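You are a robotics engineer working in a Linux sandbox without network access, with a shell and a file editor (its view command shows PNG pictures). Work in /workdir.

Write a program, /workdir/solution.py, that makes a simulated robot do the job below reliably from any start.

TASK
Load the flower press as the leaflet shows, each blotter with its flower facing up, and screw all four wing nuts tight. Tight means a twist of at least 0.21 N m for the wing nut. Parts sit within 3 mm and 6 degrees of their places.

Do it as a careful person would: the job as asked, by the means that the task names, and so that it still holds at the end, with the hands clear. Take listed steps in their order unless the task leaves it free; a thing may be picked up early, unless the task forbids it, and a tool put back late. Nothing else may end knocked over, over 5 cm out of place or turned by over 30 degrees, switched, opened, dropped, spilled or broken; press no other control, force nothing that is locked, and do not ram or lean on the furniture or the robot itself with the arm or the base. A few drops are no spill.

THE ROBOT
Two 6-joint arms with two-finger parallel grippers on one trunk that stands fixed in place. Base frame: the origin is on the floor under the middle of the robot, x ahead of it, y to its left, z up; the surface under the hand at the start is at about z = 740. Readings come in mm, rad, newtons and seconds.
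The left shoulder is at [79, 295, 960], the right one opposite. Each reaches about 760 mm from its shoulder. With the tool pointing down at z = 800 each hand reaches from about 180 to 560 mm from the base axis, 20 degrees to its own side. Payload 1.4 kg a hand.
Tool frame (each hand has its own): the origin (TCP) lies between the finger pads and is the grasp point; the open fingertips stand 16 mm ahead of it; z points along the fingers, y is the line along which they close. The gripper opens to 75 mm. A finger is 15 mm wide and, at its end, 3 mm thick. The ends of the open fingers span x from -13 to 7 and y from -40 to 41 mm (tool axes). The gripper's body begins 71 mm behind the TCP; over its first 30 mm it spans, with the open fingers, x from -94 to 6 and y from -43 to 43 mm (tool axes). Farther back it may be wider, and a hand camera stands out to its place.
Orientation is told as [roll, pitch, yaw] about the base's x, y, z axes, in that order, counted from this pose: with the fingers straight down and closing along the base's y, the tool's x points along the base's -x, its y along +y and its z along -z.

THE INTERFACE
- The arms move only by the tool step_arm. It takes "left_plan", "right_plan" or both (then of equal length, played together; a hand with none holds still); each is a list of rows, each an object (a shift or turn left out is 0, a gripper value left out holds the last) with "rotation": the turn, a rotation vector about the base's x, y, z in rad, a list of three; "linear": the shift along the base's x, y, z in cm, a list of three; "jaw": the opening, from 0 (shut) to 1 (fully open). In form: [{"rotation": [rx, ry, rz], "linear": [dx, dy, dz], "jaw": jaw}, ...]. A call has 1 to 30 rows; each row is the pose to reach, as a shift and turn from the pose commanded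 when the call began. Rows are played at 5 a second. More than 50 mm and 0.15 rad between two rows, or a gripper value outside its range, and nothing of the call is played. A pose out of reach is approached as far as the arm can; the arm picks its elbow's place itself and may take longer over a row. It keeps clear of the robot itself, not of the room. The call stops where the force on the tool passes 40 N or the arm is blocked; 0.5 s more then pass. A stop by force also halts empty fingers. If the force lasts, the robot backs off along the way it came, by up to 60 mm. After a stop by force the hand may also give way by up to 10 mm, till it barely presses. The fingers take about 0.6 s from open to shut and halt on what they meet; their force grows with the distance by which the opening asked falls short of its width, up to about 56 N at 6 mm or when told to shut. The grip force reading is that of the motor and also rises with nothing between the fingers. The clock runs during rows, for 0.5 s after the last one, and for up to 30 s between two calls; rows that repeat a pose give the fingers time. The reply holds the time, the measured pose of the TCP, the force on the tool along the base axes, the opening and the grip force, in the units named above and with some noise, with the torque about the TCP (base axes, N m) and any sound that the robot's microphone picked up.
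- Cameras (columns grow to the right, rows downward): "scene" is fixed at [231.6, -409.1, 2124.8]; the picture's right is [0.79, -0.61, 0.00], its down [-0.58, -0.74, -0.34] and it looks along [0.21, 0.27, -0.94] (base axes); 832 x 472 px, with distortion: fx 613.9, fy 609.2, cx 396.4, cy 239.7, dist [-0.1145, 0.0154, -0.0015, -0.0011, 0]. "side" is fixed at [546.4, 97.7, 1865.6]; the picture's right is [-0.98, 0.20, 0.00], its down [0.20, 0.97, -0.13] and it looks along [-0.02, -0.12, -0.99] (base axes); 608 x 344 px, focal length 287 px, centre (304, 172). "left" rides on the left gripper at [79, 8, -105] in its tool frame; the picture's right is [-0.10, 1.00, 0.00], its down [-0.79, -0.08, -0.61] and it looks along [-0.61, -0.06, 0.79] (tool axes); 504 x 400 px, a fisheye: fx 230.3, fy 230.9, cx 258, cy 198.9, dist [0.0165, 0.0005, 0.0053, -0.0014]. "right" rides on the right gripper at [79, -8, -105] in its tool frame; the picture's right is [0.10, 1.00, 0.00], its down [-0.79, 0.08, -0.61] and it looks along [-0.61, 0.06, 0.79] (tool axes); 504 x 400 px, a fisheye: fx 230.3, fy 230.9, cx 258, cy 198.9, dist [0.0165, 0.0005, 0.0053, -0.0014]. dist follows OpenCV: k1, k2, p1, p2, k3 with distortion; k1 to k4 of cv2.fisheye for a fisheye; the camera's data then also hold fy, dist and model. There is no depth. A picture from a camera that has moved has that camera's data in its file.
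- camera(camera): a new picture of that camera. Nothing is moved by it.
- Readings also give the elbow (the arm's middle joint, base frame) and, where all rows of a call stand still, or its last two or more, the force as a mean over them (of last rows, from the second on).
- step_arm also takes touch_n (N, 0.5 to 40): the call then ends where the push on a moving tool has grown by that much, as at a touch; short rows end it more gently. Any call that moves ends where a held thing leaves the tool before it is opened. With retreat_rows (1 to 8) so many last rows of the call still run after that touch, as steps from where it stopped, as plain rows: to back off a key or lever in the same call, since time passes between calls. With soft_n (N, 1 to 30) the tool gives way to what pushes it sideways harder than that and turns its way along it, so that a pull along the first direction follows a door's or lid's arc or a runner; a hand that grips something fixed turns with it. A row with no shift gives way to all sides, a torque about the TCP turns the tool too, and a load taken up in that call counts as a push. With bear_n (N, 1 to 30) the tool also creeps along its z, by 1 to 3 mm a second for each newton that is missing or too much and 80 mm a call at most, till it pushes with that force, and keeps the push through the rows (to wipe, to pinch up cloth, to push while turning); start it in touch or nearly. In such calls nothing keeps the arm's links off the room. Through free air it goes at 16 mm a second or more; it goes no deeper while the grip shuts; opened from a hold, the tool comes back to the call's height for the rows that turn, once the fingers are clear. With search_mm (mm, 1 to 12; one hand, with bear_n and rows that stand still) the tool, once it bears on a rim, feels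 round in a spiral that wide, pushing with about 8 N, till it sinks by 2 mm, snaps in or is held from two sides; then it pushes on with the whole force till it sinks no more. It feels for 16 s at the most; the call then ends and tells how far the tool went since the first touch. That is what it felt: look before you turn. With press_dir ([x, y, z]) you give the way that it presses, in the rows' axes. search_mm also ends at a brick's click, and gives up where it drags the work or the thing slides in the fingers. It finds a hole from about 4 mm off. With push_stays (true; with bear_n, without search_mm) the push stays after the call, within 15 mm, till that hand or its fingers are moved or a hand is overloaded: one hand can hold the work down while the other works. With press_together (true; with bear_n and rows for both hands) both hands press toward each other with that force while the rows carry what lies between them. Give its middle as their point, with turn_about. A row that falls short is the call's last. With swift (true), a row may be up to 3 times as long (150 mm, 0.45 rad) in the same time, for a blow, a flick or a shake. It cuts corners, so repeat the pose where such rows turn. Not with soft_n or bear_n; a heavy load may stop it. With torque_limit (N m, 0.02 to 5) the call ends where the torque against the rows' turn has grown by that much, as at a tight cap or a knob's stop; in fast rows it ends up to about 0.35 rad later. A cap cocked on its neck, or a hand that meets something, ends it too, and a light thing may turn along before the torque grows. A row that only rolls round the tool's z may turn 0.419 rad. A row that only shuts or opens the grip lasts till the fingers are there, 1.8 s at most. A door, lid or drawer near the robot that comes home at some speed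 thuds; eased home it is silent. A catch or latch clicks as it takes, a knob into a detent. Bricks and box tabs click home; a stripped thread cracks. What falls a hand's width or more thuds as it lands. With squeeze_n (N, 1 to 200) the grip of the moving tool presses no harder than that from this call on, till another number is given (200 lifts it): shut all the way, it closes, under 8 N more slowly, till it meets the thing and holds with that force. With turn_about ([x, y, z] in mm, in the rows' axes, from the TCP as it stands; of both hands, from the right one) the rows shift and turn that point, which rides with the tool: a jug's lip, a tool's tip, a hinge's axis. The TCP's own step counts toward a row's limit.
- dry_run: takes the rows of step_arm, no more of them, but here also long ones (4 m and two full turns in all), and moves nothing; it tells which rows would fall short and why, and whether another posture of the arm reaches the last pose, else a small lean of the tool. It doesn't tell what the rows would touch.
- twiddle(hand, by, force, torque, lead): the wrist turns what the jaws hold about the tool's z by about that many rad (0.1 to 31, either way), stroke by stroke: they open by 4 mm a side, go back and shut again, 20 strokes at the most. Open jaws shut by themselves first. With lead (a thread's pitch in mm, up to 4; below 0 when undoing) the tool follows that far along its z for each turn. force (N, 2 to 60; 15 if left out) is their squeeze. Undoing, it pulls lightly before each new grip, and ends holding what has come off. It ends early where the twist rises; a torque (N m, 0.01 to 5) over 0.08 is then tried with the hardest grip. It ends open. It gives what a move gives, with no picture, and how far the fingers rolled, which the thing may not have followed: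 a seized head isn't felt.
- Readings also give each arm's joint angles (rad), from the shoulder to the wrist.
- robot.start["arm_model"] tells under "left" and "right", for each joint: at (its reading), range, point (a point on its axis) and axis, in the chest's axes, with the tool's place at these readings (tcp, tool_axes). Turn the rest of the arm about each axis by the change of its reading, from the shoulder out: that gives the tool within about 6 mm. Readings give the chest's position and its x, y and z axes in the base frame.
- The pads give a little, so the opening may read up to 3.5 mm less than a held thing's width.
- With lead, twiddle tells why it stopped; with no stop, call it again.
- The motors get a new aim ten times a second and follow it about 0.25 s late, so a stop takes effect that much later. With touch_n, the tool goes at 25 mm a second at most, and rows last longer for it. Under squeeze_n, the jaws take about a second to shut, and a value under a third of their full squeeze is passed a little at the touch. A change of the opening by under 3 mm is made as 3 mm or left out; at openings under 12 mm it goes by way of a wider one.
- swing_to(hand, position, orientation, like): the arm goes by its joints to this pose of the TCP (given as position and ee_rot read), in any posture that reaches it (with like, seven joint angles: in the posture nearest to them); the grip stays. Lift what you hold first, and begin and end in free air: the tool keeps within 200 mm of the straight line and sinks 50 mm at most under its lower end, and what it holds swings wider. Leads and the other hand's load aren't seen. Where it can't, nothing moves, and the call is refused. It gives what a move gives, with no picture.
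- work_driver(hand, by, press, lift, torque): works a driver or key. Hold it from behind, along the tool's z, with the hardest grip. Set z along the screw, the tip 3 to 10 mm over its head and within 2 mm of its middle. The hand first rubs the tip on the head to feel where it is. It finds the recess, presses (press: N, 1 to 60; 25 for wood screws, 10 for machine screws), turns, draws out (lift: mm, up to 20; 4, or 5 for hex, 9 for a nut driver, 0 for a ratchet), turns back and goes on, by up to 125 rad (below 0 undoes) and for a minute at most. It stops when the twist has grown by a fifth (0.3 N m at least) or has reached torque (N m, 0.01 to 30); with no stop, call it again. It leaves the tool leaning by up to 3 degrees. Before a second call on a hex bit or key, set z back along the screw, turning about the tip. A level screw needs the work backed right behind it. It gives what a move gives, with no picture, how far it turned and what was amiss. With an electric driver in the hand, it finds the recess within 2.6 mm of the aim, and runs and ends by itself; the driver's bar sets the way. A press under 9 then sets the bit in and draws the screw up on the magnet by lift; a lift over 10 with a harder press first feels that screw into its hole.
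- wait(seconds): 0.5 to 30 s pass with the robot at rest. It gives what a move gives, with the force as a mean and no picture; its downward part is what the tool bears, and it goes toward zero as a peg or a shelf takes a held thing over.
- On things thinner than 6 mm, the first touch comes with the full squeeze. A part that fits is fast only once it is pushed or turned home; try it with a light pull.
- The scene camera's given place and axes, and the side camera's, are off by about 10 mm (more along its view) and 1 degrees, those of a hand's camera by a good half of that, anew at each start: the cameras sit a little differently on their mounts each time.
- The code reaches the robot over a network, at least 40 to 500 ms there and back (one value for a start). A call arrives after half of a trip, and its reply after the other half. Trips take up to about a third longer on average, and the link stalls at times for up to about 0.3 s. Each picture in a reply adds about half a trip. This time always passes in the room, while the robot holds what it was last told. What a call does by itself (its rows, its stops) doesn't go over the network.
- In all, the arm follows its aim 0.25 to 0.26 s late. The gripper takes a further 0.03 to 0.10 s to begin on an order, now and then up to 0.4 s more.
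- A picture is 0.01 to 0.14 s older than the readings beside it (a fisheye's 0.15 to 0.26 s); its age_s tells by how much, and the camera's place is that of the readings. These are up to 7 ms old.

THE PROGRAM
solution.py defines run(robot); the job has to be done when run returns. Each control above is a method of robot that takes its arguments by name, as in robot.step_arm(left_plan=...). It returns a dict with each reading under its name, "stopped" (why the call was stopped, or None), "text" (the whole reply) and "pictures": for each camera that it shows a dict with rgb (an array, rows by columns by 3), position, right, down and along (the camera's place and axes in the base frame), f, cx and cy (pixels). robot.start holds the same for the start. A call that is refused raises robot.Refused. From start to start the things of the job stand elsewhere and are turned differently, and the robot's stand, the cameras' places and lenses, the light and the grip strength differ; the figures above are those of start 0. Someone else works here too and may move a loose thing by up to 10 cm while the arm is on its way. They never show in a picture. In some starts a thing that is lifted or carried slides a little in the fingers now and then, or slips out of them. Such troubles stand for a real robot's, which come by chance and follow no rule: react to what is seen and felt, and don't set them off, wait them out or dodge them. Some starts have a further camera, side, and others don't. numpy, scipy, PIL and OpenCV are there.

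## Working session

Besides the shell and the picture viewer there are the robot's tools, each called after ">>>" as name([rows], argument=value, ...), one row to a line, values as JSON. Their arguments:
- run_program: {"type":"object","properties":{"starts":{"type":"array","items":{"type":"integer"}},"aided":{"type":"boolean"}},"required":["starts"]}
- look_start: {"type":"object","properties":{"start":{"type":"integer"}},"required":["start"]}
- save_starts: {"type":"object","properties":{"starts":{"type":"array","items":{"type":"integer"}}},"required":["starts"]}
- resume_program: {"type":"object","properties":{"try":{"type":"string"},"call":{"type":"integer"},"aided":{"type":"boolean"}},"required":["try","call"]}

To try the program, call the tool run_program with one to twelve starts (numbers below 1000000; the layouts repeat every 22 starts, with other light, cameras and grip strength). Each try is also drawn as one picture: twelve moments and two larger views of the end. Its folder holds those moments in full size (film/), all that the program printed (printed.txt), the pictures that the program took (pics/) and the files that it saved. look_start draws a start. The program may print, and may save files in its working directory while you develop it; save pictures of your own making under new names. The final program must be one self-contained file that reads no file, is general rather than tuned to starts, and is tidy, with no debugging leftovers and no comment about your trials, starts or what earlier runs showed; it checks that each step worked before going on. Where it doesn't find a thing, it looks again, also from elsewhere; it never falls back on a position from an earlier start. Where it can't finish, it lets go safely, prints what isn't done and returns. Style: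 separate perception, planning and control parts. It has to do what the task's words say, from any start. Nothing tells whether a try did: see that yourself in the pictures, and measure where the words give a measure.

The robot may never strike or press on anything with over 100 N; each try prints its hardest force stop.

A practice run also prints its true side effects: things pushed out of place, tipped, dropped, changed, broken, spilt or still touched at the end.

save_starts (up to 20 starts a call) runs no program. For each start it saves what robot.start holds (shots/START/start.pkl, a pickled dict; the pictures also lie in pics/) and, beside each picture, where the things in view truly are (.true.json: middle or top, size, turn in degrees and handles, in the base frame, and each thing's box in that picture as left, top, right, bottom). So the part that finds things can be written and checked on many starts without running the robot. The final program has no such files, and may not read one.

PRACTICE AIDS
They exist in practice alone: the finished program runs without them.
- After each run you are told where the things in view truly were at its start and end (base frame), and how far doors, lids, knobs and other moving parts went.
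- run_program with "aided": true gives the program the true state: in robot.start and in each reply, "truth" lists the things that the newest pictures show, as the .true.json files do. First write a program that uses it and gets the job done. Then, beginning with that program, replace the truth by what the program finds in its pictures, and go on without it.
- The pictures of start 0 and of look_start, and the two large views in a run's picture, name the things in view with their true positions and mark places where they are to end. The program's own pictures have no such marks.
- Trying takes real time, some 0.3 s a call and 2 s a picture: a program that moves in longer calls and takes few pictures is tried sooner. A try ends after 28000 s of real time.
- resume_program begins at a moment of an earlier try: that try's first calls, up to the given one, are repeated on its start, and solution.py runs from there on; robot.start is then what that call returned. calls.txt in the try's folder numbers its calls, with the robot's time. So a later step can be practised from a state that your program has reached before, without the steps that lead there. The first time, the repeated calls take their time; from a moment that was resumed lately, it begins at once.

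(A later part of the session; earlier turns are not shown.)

```bash
cd /workdir && cat src/p0*.py src/p1*.py
```

```text
"""Load the flower press as its leaflet shows and screw the four wing nuts tight.

Lengths are in mm and angles in rad, in the robot's base frame unless said otherwise.
A pose is a 4 x 4 matrix; a twist is a shift followed by a rotation vector.
"""
import functools
import itertools

import cv2
import numpy as np
from scipy import ndimage
from scipy.spatial.transform import Rotation

# ======================================================================================
# Geometry
# ======================================================================================

UP = np.array([0.0, 0.0, 1.0])
TOOL_DOWN = np.diag([-1.0, 1.0, -1.0])
PLANAR = [0, 1, 5]


def unit(vectors):
    vectors = np.asarray(vectors, float)
    return vectors / np.maximum(np.linalg.norm(vectors, axis=-1, keepdims=True), 1e-12)


def turn(rotation_vector):
    return cv2.Rodrigues(np.asarray(rotation_vector, float))[0]


def turn_between(first, second):
    """Rotation vector, in the outer axes, that takes the first matrix to the second."""
    return Rotation.from_matrix(second[:3, :3] @ first[:3, :3].T).as_rotvec()


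def make_pose(position, rotation=np.eye(3)):
    pose = np.eye(4)
    pose[:3, :3], pose[:3, 3] = rotation, position
    return pose


def level_pose(x, y, z, yaw):
    return make_pose([x, y, z], turn(UP * yaw))


def inverse(pose):
    return make_pose(-pose[:3, :3].T @ pose[:3, 3], pose[:3, :3].T)


def squared_up(pose):
    """The pose with rounding errors taken out of its rotation."""
    left, _, right = np.linalg.svd(pose[:3, :3])
    return make_pose(pose[:3, 3], left @ right)


def apply(pose, points):
    return np.asarray(points, float) @ pose[:3, :3].T + pose[:3, 3]


def shifted(pose, shift):
    return make_pose(pose[:3, 3] + shift, pose[:3, :3])


def raised(pose, height):
    return shifted(pose, UP * height)


def nudged(pose, twist):
    """The pose shifted, and turned about its own origin."""
    return make_pose(pose[:3, 3] + twist[:3], turn(twist[3:]) @ pose[:3, :3])


def swung(pose, pivot, rotation_vector):
    rotation = turn(rotation_vector)
    return make_pose(pivot + rotation @ (pose[:3, 3] - pivot), rotation @ pose[:3, :3])


def twist_between(first, second):
    return np.r_[second[:3, 3] - first[:3, 3], turn_between(first, second)]


def yaw_of(pose):
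    return np.arctan2(pose[1, 0], pose[0, 0])


def lean_of(pose):
    """Angle between the pose's z axis and the upward direction."""
    return np.arccos(np.clip(pose[2, 2], -1, 1))


def wrap(angle, period=2 * np.pi):
    return (angle + period / 2) % period - period / 2


def spread(across, height, lean, yaw):
    """Standard deviations of a twist."""
    return np.array([across, across, height, lean, lean, yaw])


def tool_pose(position, yaw=0.0, pitch=0.0):
    """A tool that closes along a level line, its fingers pointing down and by the pitch forward."""
    return make_pose(position, turn(UP * yaw) @ turn([0, -pitch, 0]) @ TOOL_DOWN)


def grid(xs, ys, z):
    return np.stack(np.meshgrid(xs, ys, [z], indexing="ij"), -1)[:, :, 0]


def box(x, y, z):
    """A box, as its low and its high corner, from its three ranges."""
    return np.sort(np.array([x, y, z], float), axis=1).T


def first_hits(origin, directions, boxes):
    """Distance along each ray to the nearest of the boxes (inf where it meets none)."""
    slowness = 1 / np.where(np.abs(directions) < 1e-9, 1e-9, directions)[:, None]
    low, high = (boxes[:, 0] - origin) * slowness, (boxes[:, 1] - origin) * slowness
    enter, leave = np.minimum(low, high).max(2), np.maximum(low, high).min(2)
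    return np.where((enter < leave) & (enter > 0), enter, np.inf).min(1)


def corners(one_box):
    return np.array(list(itertools.product(*one_box.T)))


def fill_outline(image, points, value):
    """Paints the convex outline of points, given as columns and rows, into the image."""
    cv2.fillConvexPoly(image, cv2.convexHull(np.round(np.clip(points, -4000, 4000) * 16).astype(np.int32)), value, shift=4)


# ======================================================================================
# The kit and the hand: shapes, colours and the leaflet's recipe
# ======================================================================================

# The layers from the bottom up, for the left and for the right stack.
LAYERS = (("felt", "felt"), ("pink", "blue"), ("felt", "felt"), ("yellow", "purple"), ("board", "board"))
PLATES = ("felt", "board", "yellow", "pink", "purple", "blue")
BRASS = ("washer", "nut")
INVENTORY = ("tray", "tray", "base") + sum(LAYERS, ()) + BRASS * 4

TABLE_Z = 740.0
PLATE_LENGTH, PLATE_WIDTH, HOLE_X, HOLE_RADIUS = 140.0, 46.0, 58.0, 3.6
THICKNESS = {"felt": 6.0, "board": 12.0, "yellow": 4.0, "pink": 4.0, "purple": 4.0, "blue": 4.0, "washer": 2.0}
BASE_LENGTH, BASE_WIDTH, BASE_HEIGHT = 160.0, 150.0, 22.0
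STUD_Y, STUD_RADIUS, STUD_TOP = 44.0, 2.9, 68.0
WASHER_RADIUS, WASHER_BORE = 9.0, 3.5
HUB_RADIUS, HUB_HEIGHT, NUT_BORE, WING_THICKNESS, WING_TIP_Z = 6.4, 8.0, 3.0, 2.8, 4.0
WING_OUTLINE = np.array([(5.5, -5.5), (10.5, -3.5), (14.3, 0.0), (15.5, 4.0), (14.7, 8.0), (9.2, 8.0), (5.5, 1.5)])
NUT_REST_LEANS = (0.0, 1.57, 2.13)
TRAY_X, TRAY_Y, TRAY_RIM, TRAY_FLOOR, TRAY_HEIGHT, TRAY_REST = 80.0, 187.5, 5.0, 5.0, 9.0, 13.0
SMALL_PARTS_Y, PLATE_SEATS_Y, RISER_X = -162.5, -107.5 + 66.0 * np.arange(5), 35.0
PEGS_X = {"washer": (-20.0, 20.0), "nut": (-60.0, 60.0)}

# Colours as multiples of the table's, which cancels the light and the camera's cast.
COLOURS = {"felt": (0.70, 0.80, 1.02), "board": (0.67, 0.54, 0.51), "yellow": (1.10, 1.17, 0.99),
           "pink": (1.05, 0.96, 1.33), "purple": (0.86, 0.86, 1.47), "blue": (0.78, 1.04, 1.57),
           "wood": (1.05, 1.01, 0.99), "lining": (0.27, 0.38, 0.42), "steel": (0.66, 0.72, 0.89),
           "hub": (0.72, 0.56, 0.30), "finger": (0.22, 0.24, 0.27)}

# A finger at levels along the tool's z: x of its back, and its thickness. Its front is flat.
FINGER_Z = np.array([16.0, 13.0, 8.0, 0.0, -10.0, -20.0, -30.0, -40.0, -50.0, -60.0, -70.0])
FINGER_BACK = np.array([-5.8, -8.3, -13.1, -19.2, -25.4, -31.9, -38.2, -45.9, -52.0, -58.0, -64.0])
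FINGER_THICKNESS = np.array([2.6, 3.3, 4.1, 5.5, 7.2, 11.1, 15.3, 19.5, 23.5, 25.4, 26.0])
FINGER_FRONT, FINGER_TIP, FULL_OPENING = 6.8, 16.0, 75.0
# The fingertips touch a little beyond the end of the outline that the camera sees.
FINGER_REACH = 18.3


def finger_at(levels):
    """The x of a finger's back, and its thickness, at these levels."""
    return tuple(np.interp(-levels, -FINGER_Z, values) for values in (FINGER_BACK, FINGER_THICKNESS))


def hand_boxes(opening):
    """Boxes, in the tool frame, that enclose the fingers and the gripper's body."""
    boxes = [box((-94, 7), (-52, 52), (-160, -68))]
    for side, level in itertools.product((-1, 1), range(len(FINGER_Z) - 1)):
        inner = side * opening / 2
        boxes.append(box((FINGER_BACK[level + 1], FINGER_FRONT), (inner, inner + side * FINGER_THICKNESS[level + 1]),
                         FINGER_Z[level:level + 2]))
    return np.array(boxes)


class Edges:
    """Points on the borders of level faces, each with the way out of its face."""

    def __init__(self, points, outward, colour, needs_wall=False):
        self.points, self.outward = np.asarray(points, float), np.asarray(outward, float)
        self.colour, self.needs_wall = colour, needs_wall

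    @classmethod
    def rectangle(cls, half_x, half_y, z, colour, sense=1, step=4.0, **options):
        points, outward = [], []
        for axis, (reach, span) in enumerate([(half_x, half_y), (half_y, half_x)]):
            for side, along in itertools.product((-1, 1), np.linspace(2.5 - span, span - 2.5, int(2 * span / step))):
                points.append([side * reach, along, z] if axis == 0 else [along, side * reach, z])
                outward.append(np.eye(3)[axis] * side * sense)
        return cls(points, outward, colour, **options)

    @classmethod
    def circle(cls, x, z, radius, colour, sense=1, count=12):
        angles = np.arange(count) * 2 * np.pi / count
        ring = np.stack([np.cos(angles), np.sin(angles), 0 * angles], 1)
        return cls(ring * radius + [x, 0, z], ring * sense, colour)


def stud_tip(stack, end):
    """Tip of a stud in the base's frame; stack is +1 for the left one, end +1 for the far one."""
    return np.array([end * HOLE_X, stack * STUD_Y, STUD_TOP])


STUDS = ((1, 1), (1, -1), (-1, 1), (-1, -1))


def cylinder(radius, low, high):
    return np.vstack([Edges.circle(0, z, radius, "brass", count=24).points for z in (low, high)])


# The corners of the brass things' convex parts. A nut's origin is the top of its hub; its wings lie along y.
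BRASS_PARTS = {"washer": [cylinder(WASHER_RADIUS, -THICKNESS["washer"] / 2, THICKNESS["washer"] / 2)],
               "nut": [cylinder(HUB_RADIUS, -HUB_HEIGHT, 0.0)]
               + [np.array([[face * WING_THICKNESS / 2, side * y, z] for face in (-1, 1) for y, z in WING_OUTLINE])
                  for side in (-1, 1)]}


def underside(kind):
    """How far a part reaches below its origin."""
    return HUB_HEIGHT if kind == "nut" else THICKNESS[kind] / 2


def holes_of(kind):
    """Where the studs enter a part, in its own frame."""
    return np.array([[x, 0, -underside(kind)] for x in ((-HOLE_X, HOLE_X) if kind in PLATES else (0,))])


def shape_of(kind):
    """Boxes and edges of a thing. Trays and the base have their origin on the table, plates in the middle."""
    if kind == "tray":
        x, y, z = TRAY_X + TRAY_RIM, TRAY_Y + TRAY_RIM, (0, TRAY_HEIGHT)
        boxes = [box((-x, x), (-y, y), (0, TRAY_FLOOR))]
        boxes += [box((s * TRAY_X, s * x), (-y, y), z) for s in (-1, 1)]
        boxes += [box((-x, x), (s * TRAY_Y, s * y), z) for s in (-1, 1)]
        posts = [(peg, SMALL_PARTS_Y, 1.5, 1.5, TRAY_REST + 2) for peg in PEGS_X["washer"]]
        posts += [(peg, SMALL_PARTS_Y, 1.5, 1.5, TRAY_REST - 2) for peg in PEGS_X["nut"]]
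        posts += [(peg, SMALL_PARTS_Y, 12, 3, TRAY_REST) for peg in PEGS_X["washer"]]
        posts += [(s * RISER_X, seat, 4, 13, TRAY_REST) for s in (-1, 1) for seat in PLATE_SEATS_Y]
        boxes += [box((a - da, a + da), (b - db, b + db), (0, top)) for a, b, da, db, top in posts]
        edges = [Edges.rectangle(TRAY_X, TRAY_Y, TRAY_HEIGHT, "wood", -1, 7.0),
                 Edges.rectangle(x, y, TRAY_HEIGHT, "wood", 1, 7.0, needs_wall=True)]
    elif kind == "base":
        x, y = BASE_LENGTH / 2, BASE_WIDTH / 2
        boxes = [box((-x, x), (-y, y), (0, BASE_HEIGHT))]
        boxes += [box(tip[0] + np.array([-2, 2]), tip[1] + np.array([-2, 2]), (BASE_HEIGHT, STUD_TOP))
                  for tip in itertools.starmap(stud_tip, STUDS)]
        edges = [Edges.rectangle(x, y, BASE_HEIGHT, "wood")]
    elif kind == "washer":
        z = underside(kind)
        boxes = [box((-7.5, 7.5), (-4.5, 4.5), (-z, z)), box((-4.5, 4.5), (-7.5, 7.5), (-z, z))]
        edges = [Edges.circle(0, z, WASHER_RADIUS, "brass", count=32), Edges.circle(0, z, WASHER_BORE, "brass", -1)]
    elif kind == "nut":
        boxes = [box((-5, 5), (-4, 4), (-HUB_HEIGHT, 0)), box((-4, 4), (-5, 5), (-HUB_HEIGHT, 0))]
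        boxes += [box((-1.2, 1.2), (side * 8, side * 14.5), (-2, 7.5)) for side in (-1, 1)]
        edges = [Edges.circle(0, 0, HUB_RADIUS, "hub", count=20), Edges.circle(0, 0, NUT_BORE, "hub", -1)]
    else:
        x, y, z = PLATE_LENGTH / 2, PLATE_WIDTH / 2, underside(kind)
        boxes = [box((-x, x), (-y, y), (-z, z))]
        edges = [Edges.rectangle(x, y, z, kind)]
        edges += [Edges.circle(end * HOLE_X, z, HOLE_RADIUS, kind, -1) for end in (-1, 1)]
        if kind == "board":
            edges.append(Edges.rectangle(x, y, -z, kind, needs_wall=True))
    return np.array(boxes), edges


class Body:
    """A rigid thing. Its pose is kept relative to its carrier: the table (None), the base or an arm."""

    def __init__(self, kind, block):
        self.kind, self.block = kind, block
        self.boxes, self.edges = shape_of(kind)
        self.parts = BRASS_PARTS.get(kind) or [corners(one_box) for one_box in self.boxes]
        self.points = np.vstack(self.parts)
        self.found, self.misses, self.freedom = False, 0, np.zeros(6)
        self.seen, self.support, self.squash = 0.0, 0.0, 1.0
        self.put(np.eye(4), None)

    def put(self, pose, carrier):
        self.carrier = carrier
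        self.local = squared_up(inverse(carrier.pose) @ pose if carrier else pose)

    @property
    def pose(self):
        return self.carrier.pose @ self.local if self.carrier else self.local

    @property
    def position(self):
        return self.pose[:3, 3]

    def chain(self):
        """The body and all that carries it."""
        link = self
        while link:
            yield link
            link = link.carrier

    def state(self):
        return self.local

    def restore(self, state, change):
        self.local = nudged(state, change)

    def twist_per_change(self):
        """How the body's twist in the base frame follows from a change of its state."""
        return np.kron(np.eye(2), self.carrier.pose[:3, :3] if self.carrier else np.eye(3))


class Relief:
    """A map of how high the given things stand over the table."""

    ORIGIN, SIZE = np.array([100.0, -750.0]), (700, 1500)

    def __init__(self, bodies, elsewhere=()):
        """Elsewhere are further things, each as a pose and a body that is thought to stand there."""
        self.heights = np.full(self.SIZE, TABLE_Z, np.float32)
        parts = [apply(pose, part) for pose, body in [*((body.pose, body) for body in bodies), *elsewhere] for part in body.parts]
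        for part in sorted(parts, key=lambda part: part[:, 2].max()):
            fill_outline(self.heights, (part[:, :2] - self.ORIGIN)[:, ::-1], float(part[:, 2].max()))
        self._widened = {0: self.heights}
        self._gaps = None

    def _at(self, image, points):
        cells = np.clip(np.round(points[..., :2] - self.ORIGIN).astype(int), 0, np.array(self.SIZE) - 1)
        return image[cells[..., 0], cells[..., 1]]

    def height(self, points, within=0):
        """The highest top within so many whole mm of each point."""
        if within not in self._widened:
            self._widened[within] = cv2.dilate(self.heights, cv2.getStructuringElement(cv2.MORPH_ELLIPSE, (2 * within + 1,) * 2))
        return self._at(self._widened[within], points)

    def gap(self, points):
        """Distance from each point to the nearest thing, below 0 inside one."""
        if self._gaps is None:
            bare = (self.heights < TABLE_Z + 1).astype(np.uint8)
            self._gaps = cv2.distanceTransform(bare, cv2.DIST_L2, 5) - cv2.distanceTransform(1 - bare, cv2.DIST_L2, 5)
        return self._at(self._gaps, points)
```

```bash
cd /workdir && cat src/p2*.py
```

```text
# ======================================================================================
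# Perception: pictures, and fitting the shapes to the edges in them
# ======================================================================================

class View:
    """A hand camera's fisheye picture together with the pose it was taken from."""

    def __init__(self, picture, pose, table_colour=None):
        self.rgb = picture["rgb"].astype(np.float32)
        self.focal = np.array([picture["f"], picture["fy"]])
        self.centre = np.array([picture["cx"], picture["cy"]])
        self.distortion = np.r_[np.asarray(picture["dist"])[3::-1], 1.0]
        self.size = np.array(self.rgb.shape[1::-1])
        self.pose = pose
        width, height = self.size
        upper_middle = self.rgb[:height // 4, width // 4:-width // 4]
        self.table_colour = np.median(upper_middle, axis=(0, 1)) if table_colour is None else table_colour
        self.blockers = []
        self._classes = self._past_hand = None

    @property
    def eye(self):
        return self.pose[:3, 3]

    def project(self, points):
        local = (points - self.eye) @ self.pose[:3, :3]
        radius = np.maximum(np.hypot(local[..., 0], local[..., 1]), 1e-9)
        angle = np.arctan2(radius, local[..., 2])
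        bent = np.where(angle < 1.5, angle * np.polyval(self.distortion, angle ** 2), 10.0)
        return self.centre + self.focal * local[..., :2] * (bent / radius)[..., None]

    def rays(self, pixels):
        flat = (pixels - self.centre) / self.focal
        bent = np.maximum(np.linalg.norm(flat, axis=-1), 1e-9)
        angle = bent
        for _ in range(6):
            angle = bent / np.polyval(self.distortion, angle ** 2)
        local = np.concatenate([flat * (np.sin(angle) / bent)[..., None], np.cos(angle)[..., None]], -1)
        return local @ self.pose[:3, :3].T

    def sensitivity(self, points):
        """Pixels that each point moves per mm along each axis (points by 2 by 3)."""
        return (self.project(points[:, None] + 0.01 * np.eye(3)) - self.project(points)[:, None]).swapaxes(1, 2) / 0.01

    def on_level(self, points, z):
        """Where the lines of sight through the points meet the level z."""
        return self.eye + (points - self.eye) * ((z - self.eye[2]) / (points[..., 2:] - self.eye[2]))

    def shows(self, pixels, margin=4):
        within = ((pixels > margin) & (pixels < self.size - 1 - margin)).all(-1)
        return within & (np.linalg.norm((pixels - self.centre) / self.focal, axis=-1) < 1.09)

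    def sample(self, pixels, image=None):
        """The image's values at a two-dimensional array of pixel places."""
        places = pixels.astype(np.float32)
        return cv2.remap(self.rgb if image is None else image, places[..., 0], places[..., 1], cv2.INTER_CUBIC,
                         borderMode=cv2.BORDER_REPLICATE)

    def likeness(self, colours, name, tolerance=1.0):
        """How well colours match a named one, from 0 to 1; brightness may differ more than hue.

        Brass ranges from bright to nearly black, so only its lack of blue tells it.
        """
        if name == "brass":
            red, green, blue = np.moveaxis(np.log(np.maximum(colours, 0) + 8) - np.log(self.table_colour + 8), -1, 0)
            return np.clip((green - blue - 0.17) / 0.2, 0, 1) * np.clip((0.5 - np.abs(red - green - 0.15)) / 0.15, 0, 1)
        gap = np.log(np.maximum(colours, 0) + 12) - np.log(self.table_colour * COLOURS[name] + 12)
        brightness = gap.mean(-1)
        hue = np.linalg.norm(gap - brightness[..., None], axis=-1)
        return np.exp(-0.5 * ((hue / (0.11 * tolerance)) ** 2 + (brightness / (0.4 * tolerance)) ** 2))

    def mask_of(self, name):
        """Where the named colour fits the picture better than those of the other large faces."""
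        names = PLATES + ("wood", "lining")
        if self._classes is None:
            likeness = np.array([self.likeness(self.rgb, other, 1.2) for other in names])
            self._classes = np.where(likeness.max(0) > 0.15, likeness.argmax(0), -1)
        return self._classes == names.index(name)

    def past_hand(self, arm):
        """An image that is 1 where the picture shows the room and 0 where it shows the arm's own hand."""
        if self._past_hand is None:
            pixels = grid(np.arange(2.0, self.size[1], 4), np.arange(2.0, self.size[0], 4), 0)[..., 1::-1]
            directions = self.rays(pixels).reshape(-1, 3) @ arm.pose[:3, :3]
            free = np.isinf(first_hits(arm.mount[:3, 3], directions, hand_boxes(arm.opening))).reshape(pixels.shape[:2])
            self._past_hand = np.kron(free & self.shows(pixels), np.ones((4, 4), np.float32))
        return self._past_hand

    def unhidden(self, points):
        """Which points the camera sees past the blockers, each of which is a pose and boxes."""
        reach = np.linalg.norm(points - self.eye, axis=1)
        directions = (points - self.eye) / reach[:, None]
        free = np.ones(len(points), bool)
        for pose, boxes in self.blockers:
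            origin, local = apply(inverse(pose), self.eye), directions @ pose[:3, :3]
            hull = np.array([[boxes[:, 0].min(0), boxes[:, 1].max(0)]])
            near = free & (np.all((origin > hull[0, 0]) & (origin < hull[0, 1])) | (first_hits(origin, local, hull) < reach))
            free[near] = first_hits(origin, local[near], boxes) > reach[near] - 0.6
        return free


class Probes:
    """Places where the model expects an edge in a picture, and the edges found near each of them."""

    CANDIDATES = 4

    def __init__(self, view, points, outward, tangent, colours, owners):
        self.view, self.points, self.colours, self.owners = view, points, colours, owners
        self.pixels = view.project(points)
        sensitivity = view.sensitivity(points)
        along = np.einsum("nij,nj->ni", sensitivity, tangent)
        self.along = unit(along)
        across = self.along[:, ::-1] * [1, -1]
        self.across = across * np.sign(np.einsum("ni,nij,nj->n", across, sensitivity, outward))[:, None]
        self.gain = np.einsum("ni,nij->nj", self.across, sensitivity)
        self.weight = np.clip(np.linalg.norm(along, axis=1), 0.2, 1.0)
        self.offsets = self.quality = None

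    def motion(self, pivot):
        """Pixels that each edge moves outward per unit of a twist about the pivot."""
        return np.hstack([self.gain, np.cross(self.points - pivot, self.gain)])

    def _size(self, steps):
        """How large steps in colour are. Round brass, which may be as dark as what lies behind it, the hue counts most."""
        red, green, blue = self.view.table_colour
        plain, hue = np.linalg.norm(steps, axis=2), steps @ [blue / red / 2, blue / green / 2, -1.0]
        return np.where(self.colours[:, None] == "brass", np.hypot(0.5 * plain, 2.5 * hue), plain)

    def search(self, reach):
        """Finds the best steps from each face's own colour to another within so many pixels."""
        steps = np.arange(-reach - 2.5, reach + 2.51, 0.5)
        line = self.pixels[:, None] + self.across[:, None] * steps[:, None]
        profile = np.mean([self.view.sample(line + self.along[:, None] * side) for side in (-1.0, 0.0, 1.0)], 0)
        inside, outside = (profile[:, :-10] + profile[:, 2:-8]) / 2, (profile[:, 8:-2] + profile[:, 10:]) / 2
        slope = self._size(profile[:, 6:-4] - profile[:, 4:-6])
        contrast = self._size(inside - outside) / (np.linalg.norm(inside + outside, axis=2) / 2 + 60)
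        quality = np.zeros_like(slope)
        for name in set(self.colours):
            rows = self.colours == name
            tolerance = 1.7 if name in ("steel", "hub", "finger") else 1.0
            within, beyond = (self.view.likeness(side[rows], name, tolerance) for side in (inside, outside))
            quality[rows] = np.sqrt(within) * np.clip(0.6 + 2 * (within - beyond), 0.05, 1)
        quality *= np.clip((contrast - 0.03) / 0.15, 0, 1)
        before, after = np.roll(slope, 1, 1), np.roll(slope, -1, 1)
        quality *= (slope > before) & (slope >= after) & (slope > 0.4 * ndimage.maximum_filter1d(slope, 9, axis=1))
        quality[:, [0, -1]] = 0
        places = steps[5:-5] + 0.25 * (before - after) / np.minimum(before + after - 2 * slope, -1e-6)
        best = np.argsort(-quality, axis=1)[:, :self.CANDIDATES]
        self.quality = np.take_along_axis(quality, best, 1)
        self.offsets = np.where(self.quality > 0, np.take_along_axis(places, best, 1), 0)
        return self

    def match(self, predicted, scale):
        """For predicted offsets: the offset of the best edge near each, and how much it counts."""
        weights = self.quality / (1 + ((self.offsets - predicted[..., None]) / scale) ** 2) ** 2
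        return self.offsets[np.arange(len(self.offsets)), weights.argmax(-1)], weights.max(-1) * self.weight

    def best_guess(self, motion, starts=128):
        """The change that lays most edges on found ones, tried from many starting guesses.

        The motion is in pixels per standard deviation of independent unknowns, and so is the result.
        """
        directions = np.linalg.eigh(motion.T @ motion)[1][:, -10:]
        motion = motion @ directions
        guesses = 1.2 * np.random.default_rng(0).standard_normal((starts, motion.shape[1]))
        guesses[0] = 0
        for scale in (8, 6, 4, 3, 2, 1.5, 1.2, 1):
            targets, weights = self.match(guesses @ motion.T, scale)
            weighted = (weights / scale ** 2)[:, None] * motion.T
            guesses = np.linalg.solve(weighted @ motion + np.eye(motion.shape[1]), weighted @ targets[..., None])[..., 0]
        scores = self.match(guesses @ motion.T, 1.5)[1].sum(1) - 0.5 * (guesses ** 2).sum(1)
        return directions @ guesses[scores.argmax()]


def nut_outline(view, pose):
    """Points, outward ways and tangents along a wing nut's silhouette."""
    parts = [apply(pose, part) for part in BRASS_PARTS["nut"]]
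    pixels = [view.project(part).astype(np.float32) for part in parts]
    hulls = [cv2.convexHull(flat, returnPoints=False)[:, 0] for flat in pixels]
    for part, hull in zip(parts, hulls):
        corners = part[np.r_[hull, hull[0]]]
        lengths = np.r_[0, np.cumsum(np.linalg.norm(np.diff(corners, axis=0), axis=1))]
        places = np.arange(0.8, lengths[-1], 1.6)
        sides = np.searchsorted(lengths, places) - 1
        tangent = unit(corners[sides + 1] - corners[sides])
        points = corners[sides] + tangent * (places - lengths[sides])[:, None]
        outward = unit(np.cross(tangent, view.eye - points))
        outward *= np.sign(((points - part.mean(0)) * outward).sum(1))[:, None]
        keep = np.array([all(cv2.pointPolygonTest(flat[ring], pixel, False) < 0 for flat, ring in zip(pixels, hulls))
                         for pixel in view.project(points + outward).tolist()], bool)
        yield points[keep], outward[keep], tangent[keep]


def expected_edges(view, body):
    """Points, outward ways, tangents and colour of the body's edges that face the camera."""
    rotation = body.pose[:3, :3]
    for edges in body.edges:
        points = apply(body.pose, edges.points * [1, body.squash, 1])
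        outward, normal = edges.outward @ rotation.T, rotation[:, 2]
        toward = unit(view.eye - points)
        keep, facing = (toward @ normal > 0.25) & (normal[2] > 0.6), (toward * outward).sum(1)
        if edges.needs_wall:
            keep &= facing > 0.3
        if body.kind == "washer":
            points -= THICKNESS["washer"] * normal * (facing > 0)[:, None]
        yield points[keep], outward[keep], np.cross(normal, outward[keep]), edges.colour
    if body.kind == "nut":
        for outline in nut_outline(view, body.pose):
            yield *outline, "brass"
    if body.kind == "base":
        axis = rotation[:, 2]
        for stud, side in itertools.product(STUDS, (-1, 1)):
            line = apply(body.pose, stud_tip(*stud)) - np.arange(2.5, STUD_TOP - BASE_HEIGHT - 2, 3.0)[:, None] * axis
            sideways = np.cross(axis, unit(view.eye - line))
            keep = np.linalg.norm(sideways, axis=1) > 0.2
            outward = side * unit(sideways[keep])
            yield line[keep] + STUD_RADIUS * outward, outward, np.tile(axis, (len(outward), 1)), "steel"


def lay_probes(view, bodies, farthest=430.0):
    """Probes on all the visible edges of the bodies; None if there are hardly any."""
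    parts = [(points, outward, tangent, np.full(len(points), colour, object), np.full(len(points), index))
             for index, body in enumerate(bodies) for points, outward, tangent, colour in expected_edges(view, body)]
    if not parts:
        return None
    columns = [np.concatenate(column) for column in zip(*parts)]
    keep = view.shows(view.project(columns[0])) & (np.linalg.norm(columns[0] - view.eye, axis=1) < farthest)
    points, outward = columns[0][keep], columns[1][keep]
    lifted = points + unit(view.eye - points) * np.where(columns[3][keep] == "steel", 6.0, 0.0)[:, None]
    keep[keep] = view.unhidden(lifted - 1.2 * outward) & view.unhidden(lifted + 1.2 * outward)
    return Probes(view, *(column[keep] for column in columns)) if keep.sum() >= 8 else None


def finger_probes(view, opening):
    """Probes on the fingers' outlines, for a view whose pose is given in the tool frame."""
    levels = np.arange(15.0, -42.0, -1.5)
    back, thickness = finger_at(levels)
    points, outward, tangent = [], [], []
    for side in (-1, 1):
        inner = side * opening / 2
        for x, y, sense in ((back, inner + 0 * levels, -side), (FINGER_FRONT + 0 * levels, inner + side * thickness, side)):
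            curve = np.stack([x, y, levels], 1)
            points.append(curve)
            tangent.append(unit(np.gradient(curve, axis=0)))
            outward.append(np.tile([0.0, sense, 0.0], (len(curve), 1)))
        points.append(np.tile([FINGER_FRONT, inner + side * FINGER_THICKNESS[0] / 2, FINGER_TIP], (6, 1)))
        tangent.append(np.tile([0.0, 1.0, 0.0], (6, 1)))
        outward.append(np.tile(UP, (6, 1)))
    points = np.concatenate(points)
    return Probes(view, points, np.concatenate(outward), np.concatenate(tangent),
                  np.full(len(points), "finger", object), np.zeros(len(points), int))


def fit_mount(shots, nominal):
    """The camera's true pose in the tool frame, from (picture, opening) shots of the empty fingers."""
    deviations = np.repeat([7.0, 0.008], 3)
    stiffness = np.diag(deviations ** -2)
    views = [View(picture, nominal) for picture, _ in shots]
    probes = finger_probes(views[0], shots[0][1]).search(30)
    mount, swelling = nudged(nominal, deviations * probes.best_guess(-probes.motion(views[0].eye) * deviations)), 0.0
    for scale in (4.0, 3.0, 2.0, 1.0, 0.7, 0.7):
        information, pull, support = np.zeros((7, 7)), np.zeros(7), []
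        information[:6, :6], pull[:6] = stiffness, stiffness @ twist_between(mount, nominal)
        information[6, 6] = 4.0
        for view, (_, opening) in zip(views, shots):
            view.pose = mount
            probes = finger_probes(view, opening).search(8)
            motion = np.c_[-probes.motion(view.eye), np.ones(len(probes.points))]
            targets, weights = probes.match(np.full(len(motion), swelling), scale)
            information += motion.T * weights @ motion
            pull += motion.T @ (weights * targets)
            support.append(weights.mean())
        step = np.linalg.solve(information, pull)
        mount, swelling = nudged(mount, step[:6]), step[6]
    return mount, np.mean(support)
```

```bash
cd /workdir && cat src/p3_scene.py
```

```text
# ======================================================================================
# Perception: one estimate of the arms' errors and of all the things, refined by every picture
# ======================================================================================

class Arm:
    """An arm's kinematics, and the learned difference between its readings and where the tool truly is."""

    # Rows: joint offsets, sag per N m, backlash, twist of the arm's root, twist of the tool, and what is
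    # left over at the present posture.
    EXPECTED = np.array([[0] * 6, [0, 0.6e-3, 1e-3, 5e-3, 2e-3, 0], [-1.7e-3, -0.3e-3, 0.2e-3, 0.2e-3, -0.3e-3, -0.5e-3],
                         [0, 0, 0, 0, -0.012, 0], [0] * 6, [0] * 6], float)
    DEVIATION = np.array([[0.012, 0.02, 0.015, 0.05, 0.035, 0.05], [1e-5, 1e-3, 1e-3, 3e-3, 3e-3, 1e-5],
                          [0.6e-3, 0.3e-3, 0.3e-3, 0.3e-3, 0.5e-3, 0.4e-3], [9, 9, 9, 0.005, 0.012, 0.005],
                          [1.5, 1.5, 2.0, 0.006, 0.006, 0.006], [1.8, 1.8, 1.2, 0.004, 0.004, 0.003]])
    LINK_WEIGHTS = np.array([0.0, 12.8, 9.8, 3.9, 3.9, 5.9])
    NEAREST_WRIST_X = 232.0
    carrier, found = None, True

    def __init__(self, model, chest, block):
        joints = [index for index, axis in enumerate(model["axis"]) if np.any(axis)]
        self.at, self.limits = np.array(model["at"])[joints], np.array(model["range"])[joints]
        self.points, self.axes = np.array(model["point"])[joints] + chest, unit(np.array(model["axis"])[joints])
        self.tool_at = squared_up(make_pose(np.array(model["tcp"]) + chest, np.array(model["tool_axes"]).T))
        self.side = np.sign(self.points[0, 1])
        self.block, self.errors = block, self.EXPECTED.copy()
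        self.angles, self.slack = self.at.copy(), np.zeros(6)
        self.opening, self.mount, self.table_colour = FULL_OPENING, None, None
        self.pose = self.true_pose(self.angles)
        self._lay_out()

    def forward(self, angles):
        """The tool's pose and the joints' points and axes at these angles."""
        moved, points, axes = np.eye(4), [], []
        for point, axis, change in zip(self.points, self.axes, angles - self.at):
            points.append(apply(moved, point))
            axes.append(moved[:3, :3] @ axis)
            rotation = turn(axis * change)
            moved = moved @ make_pose(point - rotation @ point, rotation)
        return moved @ self.tool_at, np.array(points), np.array(axes)

    def _lay_out(self):
        """Measures the links with the arm straight ahead and the tool down, for the inverse kinematics."""
        angles = self.at.copy()
        for _ in range(6):
            tool, points, axes = self.forward(angles)
            angles[0] += np.arctan2(axes[1, 0], axes[1, 1]) * axes[0, 2]
            angles[3:] += np.linalg.solve(axes[3:].T, turn_between(tool, TOOL_DOWN)) * (abs(axes[1, 0]) < 1e-3)
        wrist = points[5] + axes[5] * (axes[5] @ (points[4] - points[5]))
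        self.straight, self.senses = angles, np.sign(axes.sum(1))
        self.wrist_in_tool = apply(inverse(tool), wrist)
        in_plane = np.vstack([points[:4], wrist]) @ [1, 0, -1j]
        self.links = np.diff(in_plane)

    def inverse(self, pose):
        """Angles that put the tool at the pose, and the room left to the limits (below 0: out of reach)."""
        wrist = apply(pose, self.wrist_in_tool) - self.points[0]
        bearing = np.arctan2(wrist[1], wrist[0])
        pitch, roll, spin = Rotation.from_matrix(turn(-UP * bearing) @ pose[:3, :3] @ TOOL_DOWN).as_euler("YXZ")
        root, upper, lower, last = self.links
        span = np.hypot(*wrist[:2]) - 1j * wrist[2] - root - last * np.exp(1j * pitch)
        cosine = (abs(span) ** 2 - abs(upper) ** 2 - abs(lower) ** 2) / (2 * abs(upper * lower))
        elbow = np.arccos(np.clip(cosine, -1, 1)) - np.angle(lower / upper)
        shoulder = np.angle(span / (upper + lower * np.exp(1j * elbow)))
        angles = self.straight + self.senses * [bearing, shoulder, elbow, pitch - shoulder - elbow, roll, spin]
        stretch = (abs(upper) + abs(lower) - abs(span)) / 200
        return angles, min(stretch, (angles - self.limits[:, 0]).min(), (self.limits[:, 1] - angles).min())

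    def deflection(self, angles):
        """How far each joint truly stands from its reading."""
        tool, points, axes = self.forward(angles)
        middles = np.array([points[0], points[1:3].mean(0), points[2:4].mean(0), points[4], points[5],
                            points[5] + 50 * tool[:3, 2]])
        levers = np.triu(np.ones((6, 6)))[..., None] * (middles[None] - points[:, None])
        torques = (np.cross(np.einsum("jlk,l->jk", levers, self.LINK_WEIGHTS), -UP) * axes).sum(1) / 1000
        return self.errors[0] + self.errors[1] * torques + self.errors[2] * self.slack

    def _root_and_tip(self):
        root = make_pose(self.points[0])
        return nudged(root, self.errors[3]) @ inverse(root), nudged(np.eye(4), self.errors[4] + self.errors[5])

    def true_pose(self, angles):
        root, tip = self._root_and_tip()
        return root @ self.forward(angles + self.deflection(angles))[0] @ tip

    def angles_for(self, pose):
        """Readings at which the tool truly is at the pose, and the room left to the limits."""
        root, tip = self._root_and_tip()
        angles, room = self.inverse(inverse(root) @ pose @ inverse(tip))
        angles = angles - self.deflection(angles - self.errors[0])
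        reading = self.forward(angles)[0]
        off_trunk = (apply(reading, self.wrist_in_tool)[0] - self.NEAREST_WRIST_X) / 200
        return angles, min(room, self.inverse(reading)[1], off_trunk)

    def room(self, *poses):
        return min(self.angles_for(pose)[1] for pose in poses)

    def set_angles(self, angles):
        self.slack = np.clip(self.slack + (angles - self.angles) / 0.003, -1, 1)
        self.angles = angles
        self.pose = self.true_pose(angles)

    @property
    def position(self):
        return self.pose[:3, 3]

    def shape(self):
        return self.pose, hand_boxes(self.opening)

    def state(self):
        return self.errors

    def restore(self, state, change):
        self.errors = state + change.reshape(6, 6)
        self.pose = self.true_pose(self.angles)

    def twist_per_change(self):
        state, pose, columns = self.errors, self.pose, []
        for step in np.diag(self.DEVIATION.ravel() * 0.01):
            self.restore(state, step)
            columns.append(twist_between(pose, self.pose) / step.sum())
        self.errors, self.pose = state, pose
        return np.array(columns).T


class Scene:
    """The arms and the kit's things, with the joint covariance of all their states."""

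    def __init__(self, start):
        self.covariance = np.zeros((0, 0))
        self.arms = {name: Arm(start["arm_model"][name], np.array(start["chest position"]),
                               self._new_block(Arm.DEVIATION.ravel())) for name in ("left", "right")}
        self.inventory = [Body(kind, self._new_block(np.zeros(6))) for kind in INVENTORY]
        self.base = self.inventory[INVENTORY.index("base")]
        self.members = [*self.arms.values(), *self.inventory]

    def _new_block(self, deviations):
        size = len(self.covariance)
        self.covariance = np.pad(self.covariance, (0, len(deviations)))
        self.covariance[size:, size:] = np.diag(deviations ** 2)
        return slice(size, size + len(deviations))

    def known(self, *kinds):
        """The things whose place is known, of these kinds or of all."""
        return [body for body in self.inventory
                if all(link.found for link in body.chain()) and (body.kind in kinds or not kinds)]

    def missing(self, *kinds):
        return [body for body in self.inventory if not body.found and (body.kind in kinds or not kinds)]

    def loose(self, *kinds):
        """The known things that lie about, neither held nor part of the press."""
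        return [body for body in self.known(*kinds) if body.carrier is None]

    def riding_on(self, carrier):
        """The body and all that has been put on it."""
        return [body for body in self.inventory if carrier in body.chain()]

    def relief(self, *left_out):
        return Relief([body for body in self.known() if body not in left_out and not isinstance(body.carrier, Arm)])

    def reset(self, body, pose, deviations, carrier=None):
        """Gives a body a new pose and carrier, with deviations in the carrier's axes, and forgets the old."""
        body.put(pose, carrier)
        body.found, body.misses = True, 0
        body.freedom = np.maximum(deviations, spread(4, 4, 0.12, 0.08) if isinstance(carrier, Arm) else spread(4, 0, 0, 0.05))
        self.covariance[body.block] = self.covariance[:, body.block] = 0
        self.loosen(body, deviations)

    def loosen(self, body, deviations):
        self.covariance[body.block, body.block] += np.diag(np.square(deviations))

    def lose(self, body):
        body.put(body.pose, None)
        body.found, body.squash = False, 1.0

    def memento(self):
        return self.covariance.copy(), [member.state() for member in self.members]

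    def go_back(self, memento, change=None):
        """Returns to an earlier estimate, with a change of its states if one is given."""
        self.covariance = memento[0].copy()
        change = np.zeros(len(self.covariance)) if change is None else change
        for member, state in zip(self.members, memento[1]):
            member.restore(state, change[member.block])

    def _impose(self, rows, surprise, deviations):
        gain = self.covariance @ rows.T @ np.linalg.inv(rows @ self.covariance @ rows.T + np.diag(np.square(deviations)))
        self.go_back(self.memento(), gain @ surprise)
        self.covariance -= gain @ rows @ self.covariance

    def impose_height(self, body, point, height, deviation):
        """Takes in that a point of the body, given in its frame, is at this height."""
        place = apply(body.pose, point)
        rows = np.zeros((1, len(self.covariance)))
        rows[0, body.block] = np.r_[UP, np.cross(place - body.position, UP)] @ body.twist_per_change()
        self._impose(rows, [height - place[2]], [deviation])

    def impose_sighting(self, body, arm, pose, deviations):
        """Takes in a loose body's place and heading on the table, as reckoned from the arm."""
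        rows, twists = np.zeros((6, len(self.covariance))), arm.twist_per_change()
        rows[:, body.block], rows[:, arm.block] = np.eye(6), -twists
        rows[:3, arm.block] -= np.cross(twists[3:].T, body.position - arm.position).T
        self._impose(rows[PLANAR], twist_between(body.pose, pose)[PLANAR], deviations[PLANAR])

    def sight(self, body, arm, pose, deviations):
        """Starts a loose body anew from a pose that is reckoned from the arm, and so shares its error."""
        self.reset(body, pose, deviations)
        self.loosen(body, spread(100, 0, 0, 1))
        self.impose_sighting(body, arm, pose, np.maximum(deviations, 0.01))

    def arm_moved(self, arm, angles):
        """Takes new joint readings; what was learned for the old posture alone fades."""
        change = angles - arm.angles
        kept = 0.996 * np.exp(-change @ change / 0.5) if np.abs(change).max() > 1.5e-3 else 1.0
        local = slice(arm.block.stop - 6, arm.block.stop)
        self.covariance[local] *= kept
        self.covariance[:, local] *= kept
        self.covariance[local, local] += np.diag((1 - kept ** 2) * Arm.DEVIATION[5] ** 2)
        arm.errors = arm.errors * np.array([1, 1, 1, 1, 1, kept])[:, None]
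        arm.set_angles(angles)

    def unsettle(self, arm, times):
        """Allows for the arm being further off at its present posture than usual, as under a load."""
        local = slice(arm.block.stop - 6, arm.block.stop)
        self.covariance[local, local] += np.diag((times * Arm.DEVIATION[5]) ** 2)

    def blockers(self):
        return [(body.pose, body.boxes) for body in self.known()] + [arm.shape() for arm in self.arms.values()]

    def view_from(self, arm, picture):
        """The picture as a view, with its reference colour taken from the bare table in it."""
        view = View(picture, arm.pose @ arm.mount, arm.table_colour)
        view.blockers = self.blockers()
        across = np.arange(-260.0, 261.0, 13.0)
        points = grid(view.eye[0] + 60 + across, view.eye[1] + across, TABLE_Z).reshape(-1, 3)
        points = points[view.shows(view.project(points)) & (points[:, 0] > 220) & (points[:, 0] < 650)]
        points = points[view.unhidden(points + UP)]
        if len(points):
            colours = view.sample(view.project(points)[None])[0]
            colours = colours[view.likeness(colours, "wood", 1.3) > 0.3]
            if len(colours) > 40:
                view.table_colour = arm.table_colour = np.median(colours, axis=0)
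        return view

    def absorb(self, view, arm, bodies, least_support=0.4):
        """Refines the estimate by these bodies' edges in the view, and notes how well each is borne out.

        The result is the share of the edges that the picture bears out; nothing changes if that is too low.
        """
        memento = self.memento()
        values, vectors = np.linalg.eigh(self.covariance)
        root = (vectors * np.sqrt(np.maximum(values, 0)))[:, values > 1e-14]
        size = root.shape[1]
        arm_twists = arm.twist_per_change()

        def settle(guess):
            self.go_back(memento, root @ guess[:size])
            view.pose, view.blockers = arm.pose @ arm.mount, self.blockers()

        def linearise():
            """The probes, and how they move with the unknowns and with each body's blur and shift in this picture."""
            probes = lay_probes(view, bodies)
            if probes is None:
                return None, None
            motion, flaws = np.zeros((len(probes.points), len(root))), np.zeros((len(probes.points), 3 * len(bodies)))
            motion[:, arm.block] = -probes.motion(arm.position) @ arm_twists
            for index in np.unique(probes.owners):
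                rows = probes.owners == index
                flaws[rows, 3 * index:3 * index + 3] = np.c_[np.full(rows.sum(), 0.4), 0.15 * probes.across[rows]]
                for link in bodies[index].chain():
                    twists = arm_twists if link is arm else link.twist_per_change()
                    motion[rows, link.block] += probes.motion(link.position)[rows] @ twists
            return probes, np.hstack([motion @ root, flaws])

        for body in bodies:
            body.seen = body.support = 0.0
        guess = np.zeros(size + 3 * len(bodies))
        settle(guess)
        probes, motion = linearise()
        if probes is None:
            return 0.0
        doubt = np.percentile(np.linalg.norm(motion[:, :size], axis=1), 80)
        if doubt > 0.8:
            guess[:size] = probes.search(int(min(4 + 3 * doubt, 45))).best_guess(motion[:, :size])
        for scales in ((2.5, 1.8), (1.3, 1.0), (0.8, 0.7, 0.7)):
            settle(guess)
            probes, motion = linearise()
            if probes is None:
                settle(0 * guess)
                return 0.0
            probes.search(5)
            start = motion[:, :size] @ guess[:size]
            for scale in scales:
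                targets, weights = probes.match(motion @ guess - start, scale)
                information = motion.T * weights @ motion + np.eye(len(guess))
                guess = np.linalg.solve(information, motion.T @ (weights * (targets + start)))

        weights = probes.match(motion @ guess - start, 1.5)[1]
        for body in bodies:
            own = np.array([body in other.chain() for other in bodies])[probes.owners]
            body.seen = probes.weight[own].sum()
            body.support = weights[own].sum() / max(body.seen, 1e-9)
        support = weights.sum() / probes.weight.sum()
        settle(guess * (support >= least_support))
        if support >= least_support:
            self.covariance = root @ np.linalg.inv(information)[:size, :size] @ root.T
        return support
```

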